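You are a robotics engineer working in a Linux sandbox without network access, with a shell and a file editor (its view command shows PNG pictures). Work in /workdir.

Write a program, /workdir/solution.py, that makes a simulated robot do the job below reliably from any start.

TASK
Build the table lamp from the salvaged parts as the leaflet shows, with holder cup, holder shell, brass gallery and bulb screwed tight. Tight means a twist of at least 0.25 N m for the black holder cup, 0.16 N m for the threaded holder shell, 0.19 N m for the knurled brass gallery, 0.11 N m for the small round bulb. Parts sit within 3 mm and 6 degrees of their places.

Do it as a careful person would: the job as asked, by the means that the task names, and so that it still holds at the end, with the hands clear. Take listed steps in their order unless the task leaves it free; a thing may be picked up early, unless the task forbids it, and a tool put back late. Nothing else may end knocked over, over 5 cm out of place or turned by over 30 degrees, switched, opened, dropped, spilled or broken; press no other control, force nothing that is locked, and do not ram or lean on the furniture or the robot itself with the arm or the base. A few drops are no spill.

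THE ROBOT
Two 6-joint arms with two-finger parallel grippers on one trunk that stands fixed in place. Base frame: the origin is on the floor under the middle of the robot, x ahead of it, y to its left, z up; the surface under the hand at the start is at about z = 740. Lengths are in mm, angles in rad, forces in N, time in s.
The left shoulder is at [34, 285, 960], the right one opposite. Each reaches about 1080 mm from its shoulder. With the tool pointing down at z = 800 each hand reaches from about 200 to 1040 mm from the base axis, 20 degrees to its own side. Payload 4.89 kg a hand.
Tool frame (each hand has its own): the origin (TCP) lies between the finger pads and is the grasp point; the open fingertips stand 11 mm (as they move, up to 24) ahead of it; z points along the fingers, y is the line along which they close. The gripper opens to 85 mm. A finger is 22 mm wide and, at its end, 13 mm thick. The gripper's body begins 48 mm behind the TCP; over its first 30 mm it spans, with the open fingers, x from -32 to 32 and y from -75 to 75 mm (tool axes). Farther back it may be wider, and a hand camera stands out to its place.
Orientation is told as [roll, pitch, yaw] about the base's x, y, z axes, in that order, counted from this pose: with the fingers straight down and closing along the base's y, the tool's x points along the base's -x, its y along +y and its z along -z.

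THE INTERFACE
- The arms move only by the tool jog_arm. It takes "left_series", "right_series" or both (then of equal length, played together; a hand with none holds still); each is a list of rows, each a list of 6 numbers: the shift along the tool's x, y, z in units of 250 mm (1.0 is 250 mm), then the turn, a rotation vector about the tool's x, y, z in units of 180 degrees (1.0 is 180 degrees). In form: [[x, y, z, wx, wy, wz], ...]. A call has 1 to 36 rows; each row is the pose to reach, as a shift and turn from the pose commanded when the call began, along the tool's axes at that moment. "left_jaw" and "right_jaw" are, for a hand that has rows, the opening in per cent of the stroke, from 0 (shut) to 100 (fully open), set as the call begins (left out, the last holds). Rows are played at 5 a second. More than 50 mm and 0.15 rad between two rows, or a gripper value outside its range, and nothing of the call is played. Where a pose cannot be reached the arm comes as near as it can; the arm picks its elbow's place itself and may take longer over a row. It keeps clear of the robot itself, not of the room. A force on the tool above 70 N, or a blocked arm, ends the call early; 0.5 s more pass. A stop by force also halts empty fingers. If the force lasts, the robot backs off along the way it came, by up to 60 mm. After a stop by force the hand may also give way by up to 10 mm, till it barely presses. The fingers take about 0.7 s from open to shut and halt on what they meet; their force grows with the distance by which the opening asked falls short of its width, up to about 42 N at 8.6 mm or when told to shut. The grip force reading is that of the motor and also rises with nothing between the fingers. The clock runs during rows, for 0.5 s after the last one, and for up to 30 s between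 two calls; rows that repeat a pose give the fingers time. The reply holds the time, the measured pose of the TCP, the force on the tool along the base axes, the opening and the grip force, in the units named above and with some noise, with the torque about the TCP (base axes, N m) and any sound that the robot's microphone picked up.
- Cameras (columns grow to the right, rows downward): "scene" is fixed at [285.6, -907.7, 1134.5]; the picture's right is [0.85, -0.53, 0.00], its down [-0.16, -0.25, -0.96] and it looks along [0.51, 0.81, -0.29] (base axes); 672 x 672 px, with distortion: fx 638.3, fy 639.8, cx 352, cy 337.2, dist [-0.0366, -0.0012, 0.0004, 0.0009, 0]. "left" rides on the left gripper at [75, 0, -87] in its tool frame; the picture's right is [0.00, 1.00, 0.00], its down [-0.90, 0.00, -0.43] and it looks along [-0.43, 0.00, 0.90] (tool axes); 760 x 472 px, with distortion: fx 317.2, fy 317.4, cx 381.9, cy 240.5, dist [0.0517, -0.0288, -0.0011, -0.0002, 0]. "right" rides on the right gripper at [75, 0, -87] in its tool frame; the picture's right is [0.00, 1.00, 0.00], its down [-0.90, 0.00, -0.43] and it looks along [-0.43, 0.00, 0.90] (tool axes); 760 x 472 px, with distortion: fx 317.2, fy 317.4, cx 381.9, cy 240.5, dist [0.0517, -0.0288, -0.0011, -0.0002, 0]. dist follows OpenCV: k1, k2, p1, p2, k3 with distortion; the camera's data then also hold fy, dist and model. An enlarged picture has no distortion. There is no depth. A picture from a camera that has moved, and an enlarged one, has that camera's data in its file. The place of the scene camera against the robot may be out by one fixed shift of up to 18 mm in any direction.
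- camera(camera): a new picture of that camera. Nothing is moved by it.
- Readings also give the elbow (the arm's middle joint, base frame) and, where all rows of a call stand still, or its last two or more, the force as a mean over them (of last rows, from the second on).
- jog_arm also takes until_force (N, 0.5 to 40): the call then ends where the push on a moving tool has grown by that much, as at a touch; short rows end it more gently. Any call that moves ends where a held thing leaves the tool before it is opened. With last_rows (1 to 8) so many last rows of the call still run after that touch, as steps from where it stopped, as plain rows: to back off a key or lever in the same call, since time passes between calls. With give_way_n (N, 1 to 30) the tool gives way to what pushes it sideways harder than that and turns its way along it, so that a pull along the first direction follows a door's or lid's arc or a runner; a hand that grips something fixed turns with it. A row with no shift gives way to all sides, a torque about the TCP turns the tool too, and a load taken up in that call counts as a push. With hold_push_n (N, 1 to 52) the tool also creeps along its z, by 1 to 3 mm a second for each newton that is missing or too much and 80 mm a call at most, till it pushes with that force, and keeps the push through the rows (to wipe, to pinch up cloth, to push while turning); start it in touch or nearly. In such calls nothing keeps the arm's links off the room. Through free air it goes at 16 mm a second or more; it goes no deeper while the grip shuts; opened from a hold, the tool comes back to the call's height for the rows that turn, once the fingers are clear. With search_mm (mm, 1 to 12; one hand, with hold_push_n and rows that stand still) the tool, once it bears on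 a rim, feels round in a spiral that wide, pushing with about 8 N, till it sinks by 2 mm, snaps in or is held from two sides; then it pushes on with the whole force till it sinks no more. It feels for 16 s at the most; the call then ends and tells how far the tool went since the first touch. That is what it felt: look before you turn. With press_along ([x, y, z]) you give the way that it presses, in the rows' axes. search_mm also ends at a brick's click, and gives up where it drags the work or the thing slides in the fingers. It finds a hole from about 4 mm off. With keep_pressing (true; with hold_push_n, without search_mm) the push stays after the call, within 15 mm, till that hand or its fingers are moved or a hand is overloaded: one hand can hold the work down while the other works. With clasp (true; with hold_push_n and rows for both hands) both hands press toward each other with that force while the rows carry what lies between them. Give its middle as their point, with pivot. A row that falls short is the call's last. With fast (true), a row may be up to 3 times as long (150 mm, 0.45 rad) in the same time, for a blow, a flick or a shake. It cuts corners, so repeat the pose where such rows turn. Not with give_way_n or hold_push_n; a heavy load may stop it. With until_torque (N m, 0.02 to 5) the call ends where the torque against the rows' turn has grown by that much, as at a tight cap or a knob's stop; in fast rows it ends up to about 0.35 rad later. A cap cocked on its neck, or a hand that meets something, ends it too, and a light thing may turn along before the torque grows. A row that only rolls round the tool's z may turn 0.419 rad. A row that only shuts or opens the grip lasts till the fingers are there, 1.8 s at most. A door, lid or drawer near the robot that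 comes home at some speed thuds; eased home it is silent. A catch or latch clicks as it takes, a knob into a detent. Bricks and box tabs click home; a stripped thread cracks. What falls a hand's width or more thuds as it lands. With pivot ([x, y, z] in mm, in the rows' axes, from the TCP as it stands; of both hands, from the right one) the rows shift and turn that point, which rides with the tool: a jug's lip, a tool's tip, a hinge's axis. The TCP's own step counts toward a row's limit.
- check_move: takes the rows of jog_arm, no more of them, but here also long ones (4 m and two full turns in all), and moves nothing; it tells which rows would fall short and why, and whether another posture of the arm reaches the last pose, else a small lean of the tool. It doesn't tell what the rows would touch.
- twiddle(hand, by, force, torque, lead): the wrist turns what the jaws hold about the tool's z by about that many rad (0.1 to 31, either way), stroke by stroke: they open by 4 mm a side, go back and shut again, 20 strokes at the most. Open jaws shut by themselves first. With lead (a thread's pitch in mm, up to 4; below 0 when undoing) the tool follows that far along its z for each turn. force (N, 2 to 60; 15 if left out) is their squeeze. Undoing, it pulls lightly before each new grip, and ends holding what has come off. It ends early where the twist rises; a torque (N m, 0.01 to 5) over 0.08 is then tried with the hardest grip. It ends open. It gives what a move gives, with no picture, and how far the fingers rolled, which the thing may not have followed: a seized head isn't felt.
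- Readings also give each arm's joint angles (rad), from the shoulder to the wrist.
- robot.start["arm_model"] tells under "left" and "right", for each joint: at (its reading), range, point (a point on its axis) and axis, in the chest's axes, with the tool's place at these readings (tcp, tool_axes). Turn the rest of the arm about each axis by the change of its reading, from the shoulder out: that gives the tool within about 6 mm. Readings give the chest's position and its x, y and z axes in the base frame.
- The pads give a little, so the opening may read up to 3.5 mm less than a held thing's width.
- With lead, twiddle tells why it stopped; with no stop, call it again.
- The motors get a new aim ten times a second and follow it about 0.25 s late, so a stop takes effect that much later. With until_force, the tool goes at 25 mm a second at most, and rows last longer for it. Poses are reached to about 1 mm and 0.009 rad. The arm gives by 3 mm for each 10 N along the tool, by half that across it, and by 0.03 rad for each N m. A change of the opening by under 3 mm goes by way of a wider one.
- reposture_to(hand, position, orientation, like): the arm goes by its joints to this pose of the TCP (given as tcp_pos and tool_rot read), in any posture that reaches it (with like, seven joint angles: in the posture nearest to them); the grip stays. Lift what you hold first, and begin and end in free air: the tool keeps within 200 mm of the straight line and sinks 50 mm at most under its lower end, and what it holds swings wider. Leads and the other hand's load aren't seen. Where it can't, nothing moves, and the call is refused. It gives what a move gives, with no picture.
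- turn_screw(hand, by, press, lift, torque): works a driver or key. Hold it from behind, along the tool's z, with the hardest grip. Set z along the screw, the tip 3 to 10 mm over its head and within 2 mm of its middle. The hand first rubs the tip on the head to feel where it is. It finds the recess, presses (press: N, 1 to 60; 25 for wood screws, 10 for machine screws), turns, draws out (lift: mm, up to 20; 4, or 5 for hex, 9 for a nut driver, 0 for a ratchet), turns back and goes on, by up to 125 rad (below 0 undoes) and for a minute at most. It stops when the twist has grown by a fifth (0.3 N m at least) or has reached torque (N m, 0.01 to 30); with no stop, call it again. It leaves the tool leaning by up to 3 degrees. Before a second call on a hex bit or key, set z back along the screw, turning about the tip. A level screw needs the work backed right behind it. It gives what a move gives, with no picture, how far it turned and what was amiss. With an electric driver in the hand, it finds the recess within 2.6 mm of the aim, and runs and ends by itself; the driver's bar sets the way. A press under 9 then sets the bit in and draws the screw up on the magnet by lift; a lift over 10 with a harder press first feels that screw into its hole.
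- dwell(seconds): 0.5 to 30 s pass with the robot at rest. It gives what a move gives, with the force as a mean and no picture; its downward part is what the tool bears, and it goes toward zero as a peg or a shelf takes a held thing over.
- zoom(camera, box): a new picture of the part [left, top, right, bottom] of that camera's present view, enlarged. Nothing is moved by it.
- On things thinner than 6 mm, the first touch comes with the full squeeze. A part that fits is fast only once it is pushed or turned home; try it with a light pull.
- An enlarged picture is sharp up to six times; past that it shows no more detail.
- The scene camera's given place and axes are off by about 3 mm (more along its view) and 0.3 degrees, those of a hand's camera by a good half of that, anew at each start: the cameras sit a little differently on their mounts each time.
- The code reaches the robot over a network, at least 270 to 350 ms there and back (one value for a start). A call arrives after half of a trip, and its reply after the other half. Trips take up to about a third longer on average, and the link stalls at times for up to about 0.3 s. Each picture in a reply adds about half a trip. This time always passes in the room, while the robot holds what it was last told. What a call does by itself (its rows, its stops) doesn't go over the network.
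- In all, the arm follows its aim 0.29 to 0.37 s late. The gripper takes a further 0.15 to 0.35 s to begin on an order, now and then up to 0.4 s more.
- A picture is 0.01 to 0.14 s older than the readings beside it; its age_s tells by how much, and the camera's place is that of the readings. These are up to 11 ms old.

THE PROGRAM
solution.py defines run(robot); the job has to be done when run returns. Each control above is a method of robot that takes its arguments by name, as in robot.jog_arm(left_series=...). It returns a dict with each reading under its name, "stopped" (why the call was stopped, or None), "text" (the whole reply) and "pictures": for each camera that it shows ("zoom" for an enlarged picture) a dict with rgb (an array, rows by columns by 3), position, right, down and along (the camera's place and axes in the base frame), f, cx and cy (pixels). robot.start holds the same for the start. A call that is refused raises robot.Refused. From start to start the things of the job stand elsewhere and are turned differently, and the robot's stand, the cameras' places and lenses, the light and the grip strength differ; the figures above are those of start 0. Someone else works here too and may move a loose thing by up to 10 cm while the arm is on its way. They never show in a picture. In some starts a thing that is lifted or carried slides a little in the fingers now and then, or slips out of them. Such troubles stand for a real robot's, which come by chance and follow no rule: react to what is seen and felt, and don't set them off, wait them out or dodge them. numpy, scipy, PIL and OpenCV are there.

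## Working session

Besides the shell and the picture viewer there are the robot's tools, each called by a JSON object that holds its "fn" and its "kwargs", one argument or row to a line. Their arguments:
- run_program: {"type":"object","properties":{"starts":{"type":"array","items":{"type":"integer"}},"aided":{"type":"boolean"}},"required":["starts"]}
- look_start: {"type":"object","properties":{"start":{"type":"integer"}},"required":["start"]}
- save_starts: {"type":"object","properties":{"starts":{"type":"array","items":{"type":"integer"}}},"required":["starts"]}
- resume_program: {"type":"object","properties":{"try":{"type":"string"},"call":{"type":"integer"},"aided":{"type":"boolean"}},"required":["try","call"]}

Start 0 reads:
time_s: 0.0
left_tcp_pos: [526.1, 193.3, 1063.7]
left_tool_rot: [0.0, 0.0, 0.0]
left_force: [-0.5, -0.2, 0.6]
left_torque: [0.03, -0.02, 0.01]
left_finger_gap: 85.0
left_gripper_force: 0.0
left_joint angles: [0.19, 0.038, 0.0, 1.735, 1.773, 1.571, 0.19]
left_elbow: [74.5, 411.3, 1387.0]
right_tcp_pos: [581.5, -265.3, 1039.6]
right_tool_rot: [0.0, 0.0, 0.0]
right_force: [0.5, 0.3, 0.1]
right_torque: [-0.03, 0.01, -0.01]
right_finger_gap: 85.0
right_gripper_force: 0.0
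right_joint angles: [0.04, 0.113, 0.0, 1.717, 1.831, 1.571, 0.04]
right_elbow: [105.9, -410.7, 1380.9]
chest position: [-0.1, -0.1, 959.9]
chest axes: [[1.0, -0.0002, 0.0], [0.0002, 1.0, 0.0], [0.0, 0.0, 1.0]]
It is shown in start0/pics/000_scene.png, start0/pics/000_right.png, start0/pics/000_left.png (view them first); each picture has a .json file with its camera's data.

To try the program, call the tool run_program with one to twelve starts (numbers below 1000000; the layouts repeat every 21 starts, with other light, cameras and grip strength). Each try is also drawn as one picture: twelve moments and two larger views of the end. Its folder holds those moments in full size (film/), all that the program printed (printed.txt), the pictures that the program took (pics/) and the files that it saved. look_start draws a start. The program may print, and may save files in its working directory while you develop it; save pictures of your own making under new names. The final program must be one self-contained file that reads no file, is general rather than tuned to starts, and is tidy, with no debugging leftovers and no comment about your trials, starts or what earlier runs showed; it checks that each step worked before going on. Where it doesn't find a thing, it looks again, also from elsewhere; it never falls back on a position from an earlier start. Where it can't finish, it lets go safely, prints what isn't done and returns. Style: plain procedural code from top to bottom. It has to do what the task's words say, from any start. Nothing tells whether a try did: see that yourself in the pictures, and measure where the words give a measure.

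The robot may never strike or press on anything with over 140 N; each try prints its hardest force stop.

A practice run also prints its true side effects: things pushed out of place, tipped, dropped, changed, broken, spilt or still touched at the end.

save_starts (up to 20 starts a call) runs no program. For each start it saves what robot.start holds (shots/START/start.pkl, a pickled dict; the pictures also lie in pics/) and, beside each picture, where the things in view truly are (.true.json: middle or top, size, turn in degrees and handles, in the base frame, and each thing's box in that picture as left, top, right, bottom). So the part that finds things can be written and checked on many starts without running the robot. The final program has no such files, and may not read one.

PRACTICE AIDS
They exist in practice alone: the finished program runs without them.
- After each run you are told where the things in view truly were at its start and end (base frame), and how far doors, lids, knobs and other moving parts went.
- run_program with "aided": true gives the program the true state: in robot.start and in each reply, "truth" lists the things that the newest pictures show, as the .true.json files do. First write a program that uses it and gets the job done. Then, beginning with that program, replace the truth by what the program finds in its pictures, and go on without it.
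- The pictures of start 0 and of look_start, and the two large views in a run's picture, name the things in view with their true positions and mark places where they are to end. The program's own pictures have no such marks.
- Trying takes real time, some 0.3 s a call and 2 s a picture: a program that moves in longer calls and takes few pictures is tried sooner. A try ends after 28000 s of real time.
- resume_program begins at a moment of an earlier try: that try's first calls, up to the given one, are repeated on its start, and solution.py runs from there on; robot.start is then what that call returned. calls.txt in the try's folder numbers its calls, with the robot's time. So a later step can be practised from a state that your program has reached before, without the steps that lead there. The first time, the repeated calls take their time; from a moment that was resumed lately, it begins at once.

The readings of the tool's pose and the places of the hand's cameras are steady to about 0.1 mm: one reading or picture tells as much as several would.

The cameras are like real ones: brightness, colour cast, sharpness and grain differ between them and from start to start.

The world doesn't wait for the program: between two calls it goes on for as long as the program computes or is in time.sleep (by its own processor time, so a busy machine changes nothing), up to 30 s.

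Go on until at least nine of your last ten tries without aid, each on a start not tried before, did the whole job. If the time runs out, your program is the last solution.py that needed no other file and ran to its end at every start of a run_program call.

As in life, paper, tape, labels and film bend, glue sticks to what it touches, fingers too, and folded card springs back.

```bash
cd /workdir; ls -laR . | head -50; cat start0/pics/*.json; nproc; free -g; python3 -c "import cv2, scipy, numpy; print(cv2.__version__, scipy.__version__, numpy.__version__)"; pip list 2>/dev/null
```

```text
.:
total 16
drwxr-xr-x  4 agent agent 4096 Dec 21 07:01 .
drwxr-xr-x 22 root  root  4096 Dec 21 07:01 ..
drwxr-xr-x  2 agent agent 4096 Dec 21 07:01 pics
drwxr-xr-x  3 agent agent 4096 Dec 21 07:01 start0

./pics:
total 8
drwxr-xr-x 2 agent agent 4096 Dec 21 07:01 .
drwxr-xr-x 4 agent agent 4096 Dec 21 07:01 ..

./start0:
total 12
drwxr-xr-x 3 agent agent 4096 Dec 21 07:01 .
drwxr-xr-x 4 agent agent 4096 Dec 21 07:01 ..
drwxr-xr-x 2 agent agent 4096 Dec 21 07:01 pics

./start0/pics:
total 1388
drwxr-xr-x 2 agent agent   4096 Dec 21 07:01 .
drwxr-xr-x 3 agent agent   4096 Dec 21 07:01 ..
-rw-r--r-- 1 agent agent    271 Jan  1  1970 000_left.json
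-rw-r--r-- 1 agent agent 415679 Jan  1  1970 000_left.png
-rw-r--r-- 1 agent agent    275 Jan  1  1970 000_right.json
-rw-r--r-- 1 agent agent 434798 Jan  1  1970 000_right.png
-rw-r--r-- 1 agent agent    276 Jan  1  1970 000_scene.json
-rw-r--r-- 1 agent agent 540951 Jan  1  1970 000_scene.png
{"position": [450.6, 193.7, 1151.7], "right": [0.0015, 1.0, -0.0009], "down": [0.9029, -0.0011, 0.43], "along": [0.43, -0.0014, -0.9029], "f": 317.2, "cx": 381.9, "cy": 240.5, "fy": 317.4, "dist": [0.0517, -0.0288, -0.0011, -0.0002, 0], "model": "radial", "age_s": 0.038}{"position": [506.7, -265.2, 1126.8], "right": [0.0015, 1.0, -0.0009], "down": [0.9029, -0.001, 0.4299], "along": [0.4299, -0.0015, -0.9029], "f": 317.2, "cx": 381.9, "cy": 240.5, "fy": 317.4, "dist": [0.0517, -0.0288, -0.0011, -0.0002, 0], "model": "radial", "age_s": 0.026}{"position": [285.6, -907.7, 1134.5], "right": [0.8468, -0.5319, 0.0], "down": [-0.1562, -0.2487, -0.9559], "along": [0.5085, 0.8094, -0.2937], "f": 638.3, "cx": 352.0, "cy": 337.2, "fy": 639.8, "dist": [-0.0366, -0.0012, 0.0004, 0.0009, 0], "model": "radial", "age_s": 0.035}2
               total        used        free      shared  buff/cache   available
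Mem:               3           0           3           0           0           3
Swap:              0           0           0
4.12.0 1.16.1 2.3.5
```

View /workdir/start0/pics/000_scene.png

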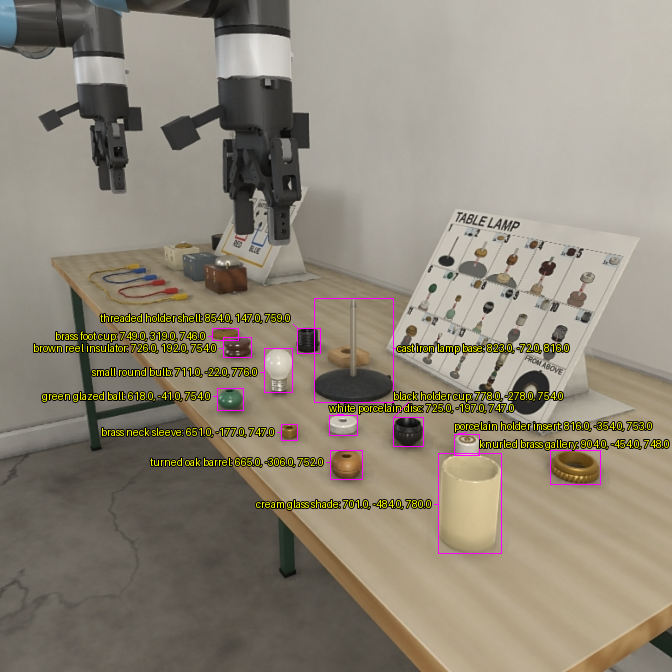

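View /workdir/start0/pics/000_right.png

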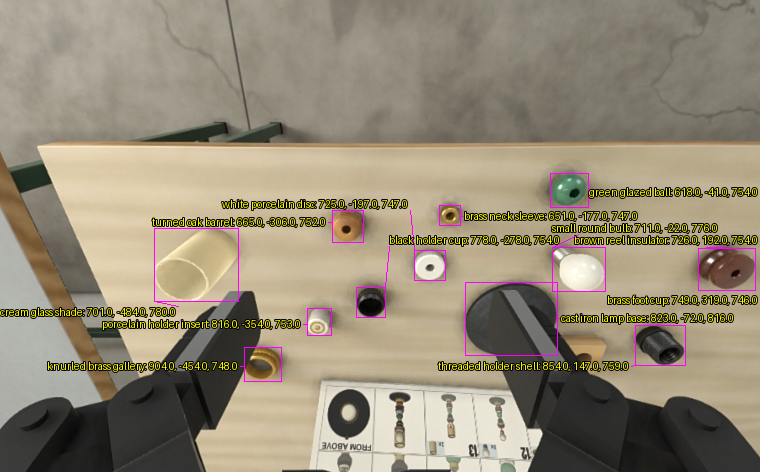

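View /workdir/start0/pics/000_left.png

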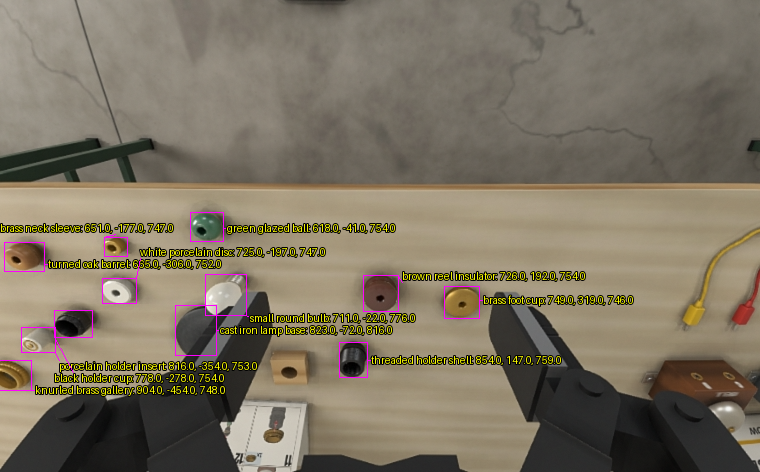

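```bash
cd /workdir; cat > solution.py <<'EOF'
def run(robot):
    print({k:v for k,v in robot.start.items() if k not in ('pictures',)})
    for box in ([390,195,650,455],[440,205,550,315],[530,215,640,325],[410,255,520,365],[500,270,610,380],[385,300,495,410],[480,320,590,430],[300,290,410,400],[200,310,320,430],[270,400,390,520],[380,400,500,520],[430,420,610,600]):
        r = robot.zoom(camera="scene", box=box)
        print(r['text'])
EOF
```

```text
(no output)
```

{"fn": "run_program", "kwargs": {
  "starts": [0],
  "aided": true
}}

```text
start 0: the program ran to its end; ended at 7 s after 12 calls; force stops 0; side effects: none; picture: runs/001_start0/film.png
truly, at the start (base frame, mm): cast iron lamp base middle [823.0, -72.0, 816.0], turned -95.0 degrees; brass foot cup middle [749.0, 319.0, 746.0], turned 39.0 degrees; turned oak barrel middle [665.0, -306.0, 752.0], turned 100.0 degrees; brown reel insulator middle [726.0, 192.0, 754.0], turned -59.0 degrees; white porcelain disc middle [725.0, -197.0, 747.0], turned -7.0 degrees; green glazed ball middle [618.0, -41.0, 754.0], turned 66.0 degrees; brass neck sleeve middle [651.0, -177.0, 747.0], turned -59.0 degrees; porcelain holder insert middle [816.0, -354.0, 753.0], turned -23.0 degrees; cream glass shade middle [701.0, -484.0, 780.0], turned -121.0 degrees; black holder cup middle [778.0, -278.0, 754.0], turned 74.0 degrees; threaded holder shell middle [854.0, 147.0, 759.0], turned -60.0 degrees; knurled brass gallery middle [904.0, -454.0, 748.0], turned 14.0 degrees; small round bulb middle [711.0, -22.0, 776.0], turned 88.0 degrees
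truly, at the end (base frame, mm): cast iron lamp base middle [823.0, -72.0, 816.0], turned -95.0 degrees; brass foot cup middle [749.0, 319.0, 746.0], turned 39.0 degrees; turned oak barrel middle [665.0, -306.0, 752.0], turned 100.0 degrees; brown reel insulator middle [726.0, 192.0, 754.0], turned -59.0 degrees; white porcelain disc middle [725.0, -197.0, 747.0], turned -7.0 degrees; green glazed ball middle [618.0, -41.0, 754.0], turned 66.0 degrees; brass neck sleeve middle [651.0, -177.0, 747.0], turned -59.0 degrees; porcelain holder insert middle [816.0, -354.0, 753.0], turned -23.0 degrees; cream glass shade middle [701.0, -484.0, 780.0], turned -121.0 degrees; black holder cup middle [778.0, -278.0, 754.0], turned 74.0 degrees; threaded holder shell middle [854.0, 147.0, 759.0], turned -60.0 degrees; knurled brass gallery middle [904.0, -454.0, 748.0], turned 14.0 degrees; small round bulb middle [711.0, -22.0, 776.0], turned 88.0 degrees
.0], 'yaw': 74.0, 'tilt': 0, 'foot_top_z': [740.0, 769.0]}, {'name': 'threaded holder shell', 'centre': [854.0, 147.0, 759.0], 'size': [46.0, 46.0, 38.0], 'yaw': -60.0, 'tilt': 0, 'foot_top_z': [740.0, 778.0]}, {'name': 'knurled brass gallery', 'centre': [904.0, -454.0, 748.0], 'size': [58.0, 58.0, 17.0], 'yaw': 14.0, 'tilt': 0, 'foot_top_z': [740.0, 757.0]}, {'name': 'small round bulb', 'centre': [711.0, -22.0, 776.0], 'size': [45.0, 45.0, 72.0], 'yaw': 88.0, 'tilt': 0, 'foot_top_z': [740.0, 812.0]}], 'arm_model': {'left': {'at': [0.19059, 0.0391, 0.0, 1.73433, 1.77343, 1.5708, 0.19042], 'range': [[-2.96706, 2.96706], [-1.65806, 1.95477], [0.0, 0.0], [0.03491, 2.86234], [-1.15192, 4.76475], [-2.96706, 2.96706], [-3.05433, 3.05433]], 'point': [[60.0, 420.0, 0.0], [33.9, 284.5, 0.0], [33.9, 284.5, 0.0], [75.0, 410.0, 424.7], [452.0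, 337.2, 345.8], [427.9, 212.5, 345.8], [526.1, 193.6, 245.8]], 'axis': [[0.0, 0.0, -1.0], [0.1895, 0.9819, 0.0], [0.0, 0.0, 0.0], [0.1895, 0.9819, 0.0], [-0.1895, -0.9819, 0.0], [0.9819, -0.1895, 0.0], [0.0, 0.0, 1.0]], 'slides': [False, False, False, False, False, False, False], 'tcp': [526.1, 193.5, 103.7], 'tool_axes': [[-1.0, 0.0002, 0.0], [0.0002, 1.0, 0.0], [0.0, 0.0, -1.0]]}, 'right': {'at': [0.03962, 0.11397, 0.0, 1.71653, 1.8305, 1.5708, 0.03997], 'range': [[-2.96706, 2.96706], [-1.65806, 1.95477], [0.0, 0.0], [0.03491, 2.86234], [-1.15192, 4.76475], [-2.96706, 2.96706], [-3.05433, 3.05433]], 'point': [[60.0, -420.0, 0.0], [54.5, -282.1, 0.0], [54.5, -282.1, 0.0], [108.0, -411.1, 422.2], [486.6, -396.1, 321.6], [481.5, -269.2, 321.6], [581.5, -265.2, 221.6]], 'axis': [[0.0, 0.0, 1.0], [-0.0397, 0.9992, 0.0], [0.0, 0.0, 0.0], [-0.0397, 0.9992, 0.0], [0.0397, -0.9992, 0.0], [-0.9992, -0.0397, 0.0], [0.0, 0.0, -1.0]], 'slides': [False, False, False, False, False, False, False], 'tcp': [581.5, -265.2, 79.5], 'tool_axes': [[-1.0, 0.0003, 0.0], [0.0003, 1.0, 0.0], [0.0, 0.0, -1.0]]}}}
2.56 times; it has an f, cx and cy of its own
6.07 times; it has an f, cx and cy of its own
6.00 times; it has an f, cx and cy of its own
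6.09 times; it has an f, cx and cy of its own
6.04 times; it has an f, cx and cy of its own
6.09 times; it has an f, cx and cy of its own
6.06 times; it has an f, cx and cy of its own
6.10 times; it has an f, cx and cy of its own
5.58 times; it has an f, cx and cy of its own
5.58 times; it has an f, cx and cy of its own
5.58 times; it has an f, cx and cy of its own
3.68 times; it has an f, cx and cy of its own
```

{"fn": "save_starts", "kwargs": {
  "starts": [0,1,2,3,4,5,6,7,8,9]
}}

```text
shots/0: start.pkl, pics/000_scene.true.json, pics/000_right.true.json, pics/000_left.true.json
shots/1: start.pkl, pics/000_scene.true.json, pics/000_right.true.json, pics/000_left.true.json
shots/2: start.pkl, pics/000_scene.true.json, pics/000_right.true.json, pics/000_left.true.json
shots/3: start.pkl, pics/000_scene.true.json, pics/000_right.true.json, pics/000_left.true.json
shots/4: start.pkl, pics/000_scene.true.json, pics/000_right.true.json, pics/000_left.true.json
shots/5: start.pkl, pics/000_scene.true.json, pics/000_right.true.json, pics/000_left.true.json
shots/6: start.pkl, pics/000_scene.true.json, pics/000_right.true.json, pics/000_left.true.json
shots/7: start.pkl, pics/000_scene.true.json, pics/000_right.true.json, pics/000_left.true.json
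shots/8: start.pkl, pics/000_scene.true.json, pics/000_right.true.json, pics/000_left.true.json
shots/9: start.pkl, pics/000_scene.true.json, pics/000_right.true.json, pics/000_left.true.json
```

```bash
cd /workdir; ls -R runs/001_start0 shots/0; cat shots/0/pics/000_scene.true.json; echo; head -c 5000 runs/001_start0/printed.txt
```

```text
runs/001_start0:
calls.txt
film
film.png
pics
printed.txt
solution.py

runs/001_start0/film:
00_0s.png
01_0s.png
02_0s.png
03_6s.png
04_6s.png
05_6s.png
06_6s.png
07_6s.png
08_6s.png
09_7s.png
10_7s.png
11_7s.png

runs/001_start0/pics:
000_left.json
000_left.png
000_right.json
000_right.png
000_scene.json
000_scene.png
001_zoom.json
001_zoom.png
002_zoom.json
002_zoom.png
003_zoom.json
003_zoom.png
004_zoom.json
004_zoom.png
005_zoom.json
005_zoom.png
006_zoom.json
006_zoom.png
007_zoom.json
007_zoom.png
008_zoom.json
008_zoom.png
009_zoom.json
009_zoom.png
010_zoom.json
010_zoom.png
012_zoom.json
012_zoom.png
013_zoom.json
013_zoom.png

shots/0:
pics
start.pkl

shots/0/pics:
000_left.json
000_left.png
000_left.true.json
000_right.json
000_right.png
000_right.true.json
000_scene.json
000_scene.png
000_scene.true.json
{"time_s": 0.0, "things": [{"name": "cast iron lamp base", "centre": [823.0, -72.0, 816.0], "size": [130.0, 134.0, 152.0], "yaw": -95.0, "tilt": 0, "foot_top_z": [740.0, 892.0], "box": [314, 298, 393, 402]}, {"name": "brass foot cup", "centre": [749.0, 319.0, 746.0], "size": [54.0, 54.0, 12.0], "yaw": 39.0, "tilt": 0, "foot_top_z": [740.0, 752.0], "box": [212, 328, 238, 340]}, {"name": "turned oak barrel", "centre": [665.0, -306.0, 752.0], "size": [39.0, 39.0, 24.0], "yaw": 100.0, "tilt": 0, "foot_top_z": [740.0, 764.0], "box": [330, 450, 362, 479]}, {"name": "brown reel insulator", "centre": [726.0, 192.0, 754.0], "size":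 [52.0, 52.0, 28.0], "yaw": -59.0, "tilt": 0, "foot_top_z": [740.0, 768.0], "box": [223, 337, 251, 357]}, {"name": "white porcelain disc", "centre": [725.0, -197.0, 747.0], "size": [40.0, 40.0, 14.0], "yaw": -7.0, "tilt": 0, "foot_top_z": [740.0, 754.0], "box": [329, 415, 357, 435]}, {"name": "green glazed ball", "centre": [618.0, -41.0, 754.0], "size": [39.0, 39.0, 28.0], "yaw": 66.0, "tilt": 0, "foot_top_z": [740.0, 768.0], "box": [217, 388, 243, 410]}, {"name": "brass neck sleeve", "centre": [651.0, -177.0, 747.0], "size": [22.0, 22.0, 14.0], "yaw": -59.0, "tilt": 0, "foot_top_z": [740.0, 754.0], "box": [281, 424, 297, 440]}, {"name": "porcelain holder insert", "centre": [816.0, -354.0, 753.0], "size": [30.0, 30.0, 26.0], "yaw": -23.0, "tilt": 0, "foot_top_z": [740.0, 766.0], "box": [454, 434, 479, 455]}, {"name": "cream glass shade", "centre": [701.0, -484.0, 780.0], "size": [58.0, 58.0, 80.0], "yaw": -121.0, "tilt": 0, "foot_top_z": [740.0, 820.0], "box": [438, 453, 501, 553]}, {"name": "black holder cup", "centre": [778.0, -278.0, 754.0], "size": [41.0, 41.0, 29.0], "yaw": 74.0, "tilt": 0, "foot_top_z": [740.0, 769.0], "box": [393, 417, 423, 446]}, {"name": "threaded holder shell", "centre": [854.0, 147.0, 759.0], "size": [46.0, 46.0, 38.0], "yaw": -60.0, "tilt": 0, "foot_top_z": [740.0, 778.0], "box": [297, 328, 320, 353]}, {"name": "knurled brass gallery", "centre": [904.0, -454.0, 748.0], "size": [58.0, 58.0, 17.0], "yaw": 14.0, "tilt": 0, "foot_top_z": [740.0, 757.0], "box": [550, 450, 600, 484]}, {"name": "small round bulb", "centre": [711.0, -22.0, 776.0], "size": [45.0, 45.0, 72.0], "yaw": 88.0, "tilt": 0, "foot_top_z": [740.0, 812.0], "box": [264, 348, 292, 392]}]}
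{'stopped': None, 'text': 'time_s: 0.0\nleft_tcp_pos: [526.1, 193.3, 1063.7]\nleft_tool_rot: [0.0, 0.0, 0.0]\nleft_force: [-0.5, -0.2, 0.6]\nleft_torque: [0.03, -0.02, 0.01]\nleft_finger_gap: 85.0\nleft_gripper_force: 0.0\nleft_joint angles: [0.19, 0.038, 0.0, 1.735, 1.773, 1.571, 0.19]\nleft_elbow: [74.5, 411.3, 1387.0]\nright_tcp_pos: [581.5, -265.3, 1039.6]\nright_tool_rot: [0.0, 0.0, 0.0]\nright_force: [0.5, 0.3, 0.1]\nright_torque: [-0.03, 0.01, -0.01]\nright_finger_gap: 85.0\nright_gripper_force: 0.0\nright_joint angles: [0.04, 0.113, 0.0, 1.717, 1.831, 1.571, 0.04]\nright_elbow: [105.9, -410.7, 1380.9]\nchest position: [-0.1, -0.1, 959.9]\nchest axes: [[1.0, -0.0002, 0.0], [0.0002, 1.0, 0.0], [0.0, 0.0, 1.0]]', 'time_s': 0.0, 'left_tcp_pos': [526.1, 193.3, 1063.7], 'left_tool_rot': [0.0, 0.0, 0.0], 'left_force': [-0.5, -0.2, 0.6], 'left_torque': [0.03, -0.02, 0.01], 'left_finger_gap': 85.0, 'left_gripper_force': 0.0, 'left_joint angles': [0.19, 0.038, 0.0, 1.735, 1.773, 1.571, 0.19], 'left_elbow': [74.5, 411.3, 1387.0], 'right_tcp_pos': [581.5, -265.3, 1039.6], 'right_tool_rot': [0.0, 0.0, 0.0], 'right_force': [0.5, 0.3, 0.1], 'right_torque': [-0.03, 0.01, -0.01], 'right_finger_gap': 85.0, 'right_gripper_force': 0.0, 'right_joint angles': [0.04, 0.113, 0.0, 1.717, 1.831, 1.571, 0.04], 'right_elbow': [105.9, -410.7, 1380.9], 'chest position': [-0.1, -0.1, 959.9], 'chest axes': [[1.0, -0.0002, 0.0], [0.0002, 1.0, 0.0], [0.0, 0.0, 1.0]], 'truth': [{'name': 'cast iron lamp base', 'centre': [823.0, -72.0, 816.0], 'size': [130.0, 134.0, 152.0], 'yaw': -95.0, 'tilt': 0, 'foot_top_z': [740.0, 892.0]}, {'name': 'brass foot cup', 'centre': [749.0, 319.0, 746.0], 'size': [54.0, 54.0, 12.0], 'yaw': 39.0, 'tilt': 0, 'foot_top_z': [740.0, 752.0]}, {'name': 'turned oak barrel',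 'centre': [665.0, -306.0, 752.0], 'size': [39.0, 39.0, 24.0], 'yaw': 100.0, 'tilt': 0, 'foot_top_z': [740.0, 764.0]}, {'name': 'brown reel insulator', 'centre': [726.0, 192.0, 754.0], 'size': [52.0, 52.0, 28.0], 'yaw': -59.0, 'tilt': 0, 'foot_top_z': [740.0, 768.0]}, {'name': 'white porcelain disc', 'centre': [725.0, -197.0, 747.0], 'size': [40.0, 40.0, 14.0], 'yaw': -7.0, 'tilt': 0, 'foot_top_z': [740.0, 754.0]}, {'name': 'green glazed ball', 'centre': [618.0, -41.0, 754.0], 'size': [39.0, 39.0, 28.0], 'yaw': 66.0, 'tilt': 0, 'foot_top_z': [740.0, 768.0]}, {'name': 'brass neck sleeve', 'centre': [651.0, -177.0, 747.0], 'size': [22.0, 22.0, 14.0], 'yaw': -59.0, 'tilt': 0, 'foot_top_z': [740.0, 754.0]}, {'name': 'porcelain holder insert', 'centre': [816.0, -354.0, 753.0], 'size': [30.0, 30.0, 26.0], 'yaw': -23.0, 'tilt': 0, 'foot_top_z': [740.0, 766.0]}, {'name': 'cream glass shade', 'centre': [701.0, -484.0, 780.0], 'size': [58.0, 58.0, 80.0], 'yaw': -121.0, 'tilt': 0, 'foot_top_z': [740.0, 820.0]}, {'name': 'black holder cup', 'centre': [778.0, -278.0, 754.0], 'size': [41.0, 41.0, 29.0], 'yaw': 74.0, 'tilt': 0, 'foot_top_z': [740.0, 769.0]}, {'name': 'threaded holder shell', 'centre': [854.0, 147.0, 759.0], 'size': [46.0, 46.0, 38.0], 'yaw': -60.0, 'tilt': 0, 'foot_top_z': [740.0, 778.0]}, {'name': 'knurled brass gallery', 'centre': [904.0, -454.0, 748.0], 'size': [58.0, 58.0, 17.0], 'yaw': 14.0, 'tilt': 0, 'foot_top_z': [740.0, 757.0]}, {'name': 'small round bulb', 'centre': [711.0, -22.0, 776.0], 'size': [45.0, 45.0, 72.0], 'yaw': 88.0, 'tilt': 0, 'foot_top_z': [740.0, 812.0]}], 'arm_model': {'left': {'at': [0.19059, 0.0391, 0.0, 1.73433, 1.77343, 1.5708, 0.19042], 'range': [[-2.96706, 2.96706], [-1.65806, 1.95477], [0.0, 0.0], [0.03491, 2.86234], [-1.15192, 4.76475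], [-2.96706, 2.96706], [-3.05433, 3.05433]], 'point': [[60.0, 420.0, 0.0], [33.9, 284.5, 0.0], [33.9, 284.5, 0.0], [75.0, 410.0, 424.7], [452.0, 337.2, 345.8], [427.9, 212.5, 345.8], [526.1, 193.6, 245.8]], 'axis': [[0.0, 0.0, -1.0], [0.1895, 0.9819, 0.0], [0.0, 0.0, 0.0], [0.1895, 0.9819, 0.0], [-0.1895, -0.9819, 0.0], [0.9819, -0.1895, 0.0], [0.0, 0.0, 1.0]], 'slides': [False, False, False, False, False, False, False], 'tcp': [526.1, 193.5, 103.7], 'tool_axes': [[-1.0, 0.0002, 0.0], [0.0002, 1.0, 0.0], [0.0, 0.0, -1.0]]}, 'right': {'at': [0.03962, 0.11397, 0.0, 1.71653, 1.8305, 1.5708, 0.03997], 'range': [[-2.96706, 2.96706], [-1.65806, 1.95477], [0.0, 0.0], [0.03491, 2.86234], [-1.15192, 4.76475], [-2.96706, 2.96706], [-3.05433, 3.05433]], 'point': [[60.0, -420.0, 0.0], [54.5, -282.1, 0.0], [54.5, -282.1, 0.0], [108.0, -411.1, 422.2], [486.6, -396.1, 321.6], [481.5, -269.2, 321.6], [581.5, -265.2, 221.6]], 'axis': [[0.0, 0.0, 1.0], [-0.0397, 0.9992, 0.0], [0.0, 0.0, 0.0], [-0.0397, 0.9992, 0.0], [0.0397, -0.9992, 0.0], [-0.9992, -0.0397, 0.0], [0.0, 0.0, -1.0]], 'slides': [False, False, False, False, False, False, False], 'tcp': [581.5, -265.2, 79.5], 'tool_axes': [[-1.0, 0.0003, 0.0], [0.0003, 1.0, 0.0], [0.0, 0.0, -1.0]]}}}
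2.56 times; it has an f, cx and cy of its own
6.07 times; it has an f, cx and cy of its own
6.00 times; it has an f, cx and cy of its own
6.09 times; 
```

View /workdir/runs/001_start0/pics/001_zoom.png

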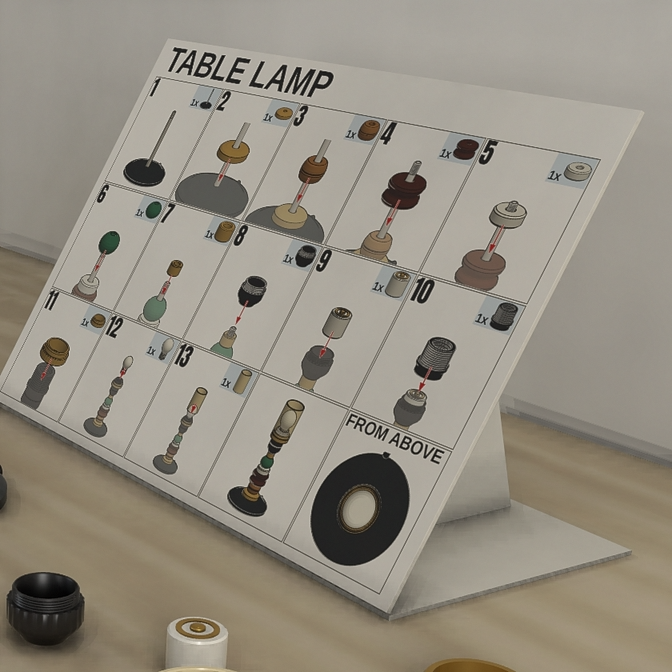

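View /workdir/runs/001_start0/pics/002_zoom.png

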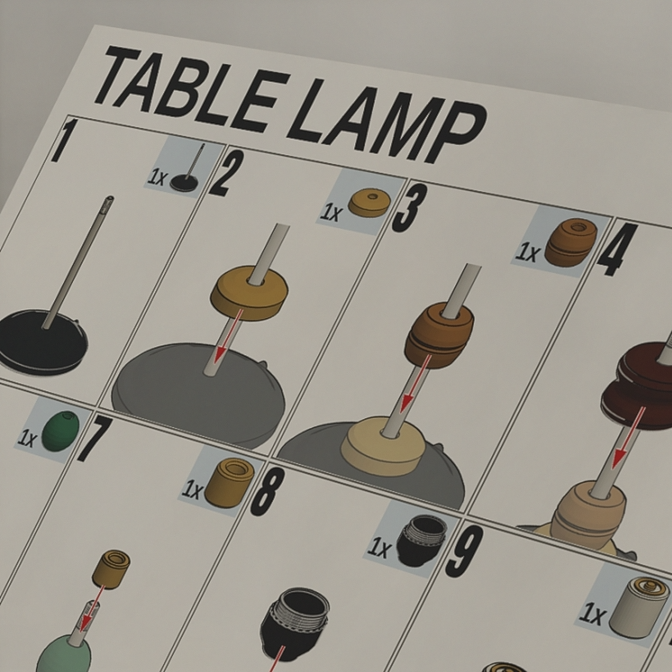

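View /workdir/runs/001_start0/pics/003_zoom.png

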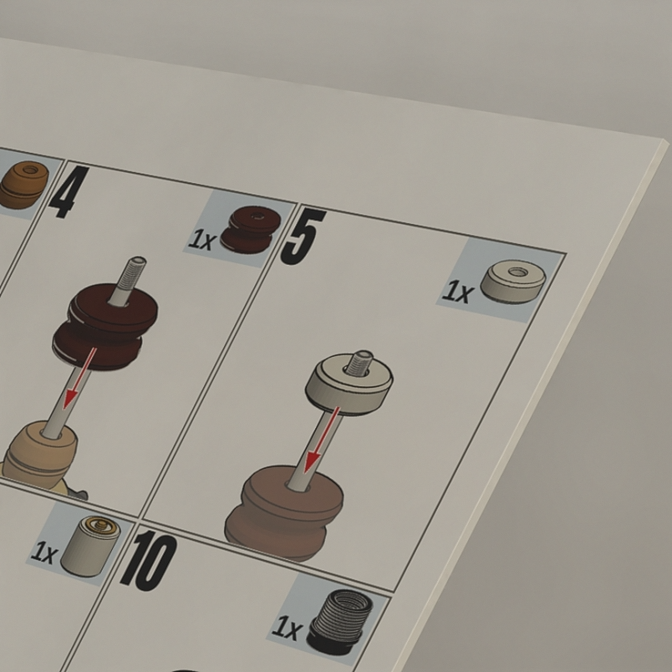

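```bash
cd /workdir; cat > mont.py <<'EOF'
import sys
from PIL import Image
def mont(files,out,cols=2,scale=1.0):
    ims=[Image.open(f).convert('RGB') if isinstance(f,str) else Image.fromarray(f) for f in files]
    if scale!=1: ims=[i.resize((int(i.width*scale),int(i.height*scale)),Image.LANCZOS) for i in ims]
    w=max(i.width for i in ims);h=max(i.height for i in ims)
    rows=(len(ims)+cols-1)//cols
    M=Image.new('RGB',(w*cols,h*rows))
    for k,i in enumerate(ims): M.paste(i,((k%cols)*w,(k//cols)*h))
    M.save(out)
if __name__=='__main__':
    mont(sys.argv[4:],sys.argv[1],int(sys.argv[2]),float(sys.argv[3]))
EOF
P=runs/001_start0/pics; python3 mont.py /tmp/a.png 2 1 $P/004_zoom.png $P/005_zoom.png $P/006_zoom.png $P/007_zoom.png;  python3 mont.py /tmp/b.png 2 1 $P/008_zoom.png $P/009_zoom.png $P/012_zoom.png $P/013_zoom.png; cat runs/001_start0/calls.txt; cat $P/009_zoom.json
```

```text
1 0.3 s zoom
2 0.9 s zoom
3 1.4 s zoom
4 2.0 s zoom
5 2.6 s zoom
6 3.1 s zoom
7 3.7 s zoom
8 4.3 s zoom
9 4.8 s zoom
10 5.3 s zoom
11 5.9 s zoom
12 6.5 s zoom
{"position": [285.6, -907.7, 1134.5], "right": [0.8468, -0.5319, 0.0], "down": [-0.1562, -0.2487, -0.9559], "along": [0.5085, 0.8094, -0.2937], "f": 3559.5, "cx": 850.5, "cy": 153.0, "age_s": 0.049}
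```

View /tmp/a.png

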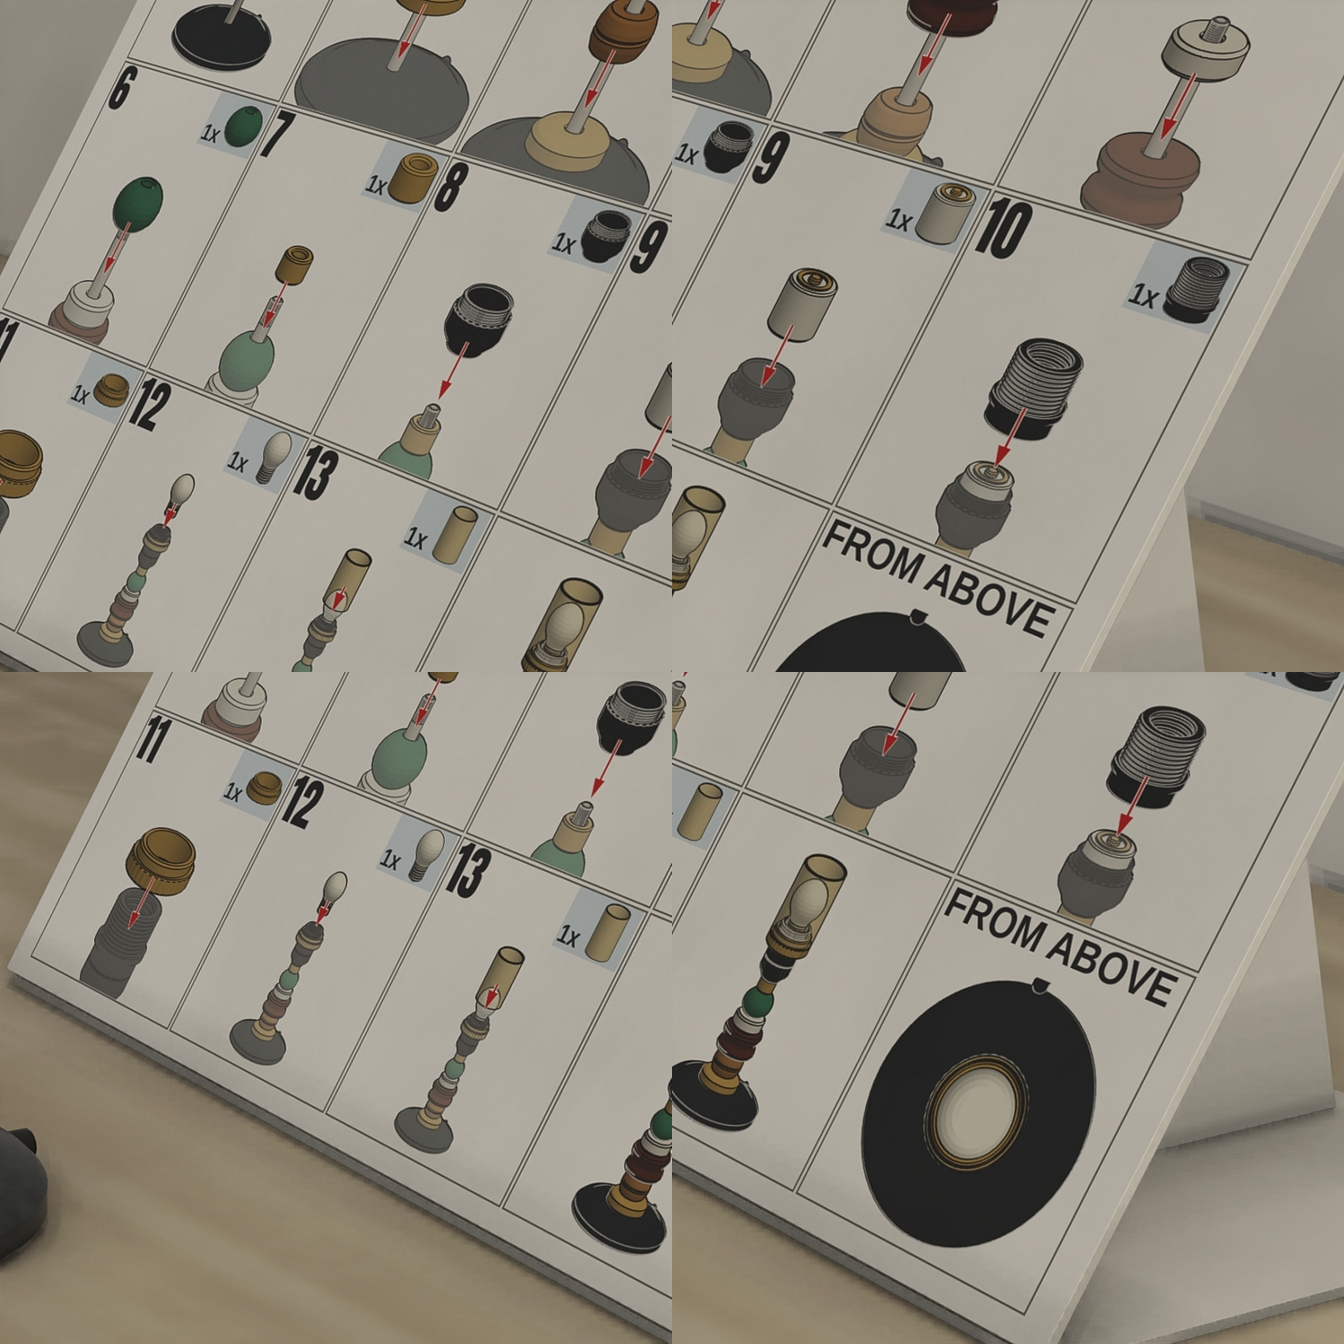

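View /tmp/b.png

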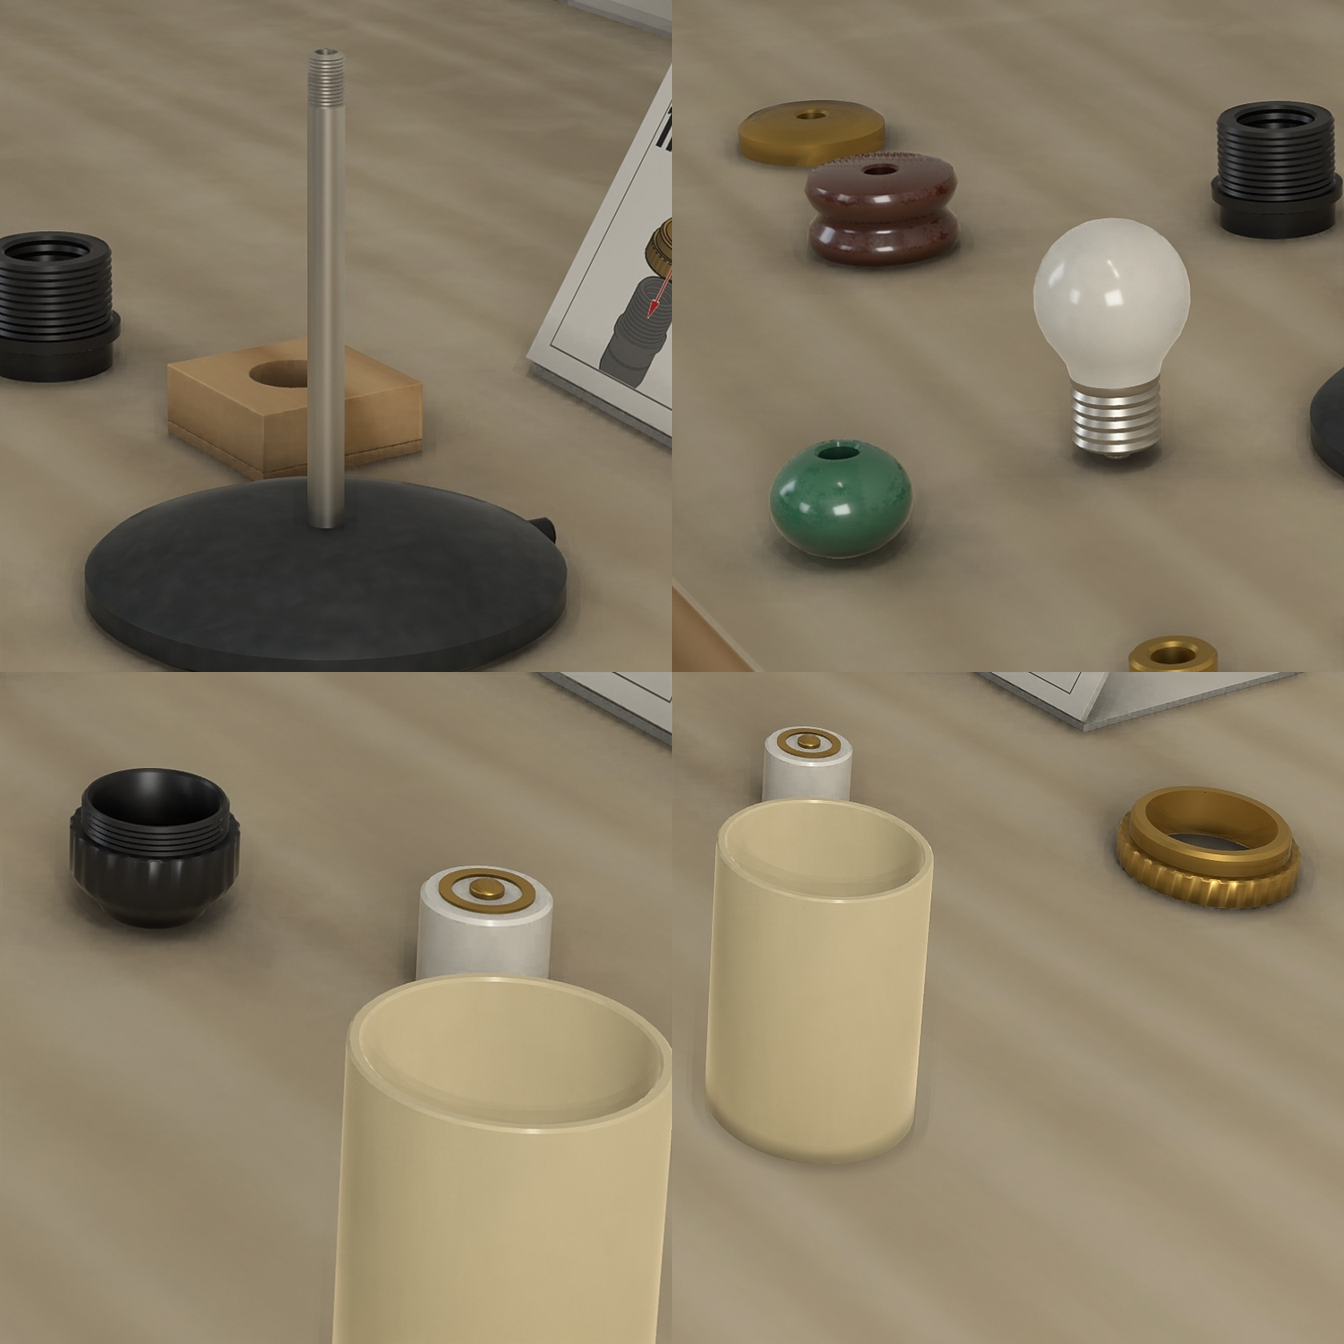

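{"fn": "save_starts", "kwargs": {
  "starts": [10,11,12,13,14,15,16,17,18,19,20]
}}

```text
shots/10: start.pkl, pics/000_scene.true.json, pics/000_right.true.json, pics/000_left.true.json
shots/11: start.pkl, pics/000_scene.true.json, pics/000_right.true.json, pics/000_left.true.json
shots/12: start.pkl, pics/000_scene.true.json, pics/000_right.true.json, pics/000_left.true.json
shots/13: start.pkl, pics/000_scene.true.json, pics/000_right.true.json, pics/000_left.true.json
shots/14: start.pkl, pics/000_scene.true.json, pics/000_right.true.json, pics/000_left.true.json
shots/15: start.pkl, pics/000_scene.true.json, pics/000_right.true.json, pics/000_left.true.json
shots/16: start.pkl, pics/000_scene.true.json, pics/000_right.true.json, pics/000_left.true.json
shots/17: start.pkl, pics/000_scene.true.json, pics/000_right.true.json, pics/000_left.true.json
shots/18: start.pkl, pics/000_scene.true.json, pics/000_right.true.json, pics/000_left.true.json
shots/19: start.pkl, pics/000_scene.true.json, pics/000_right.true.json, pics/000_left.true.json
shots/20: start.pkl, pics/000_scene.true.json, pics/000_right.true.json, pics/000_left.true.json
```

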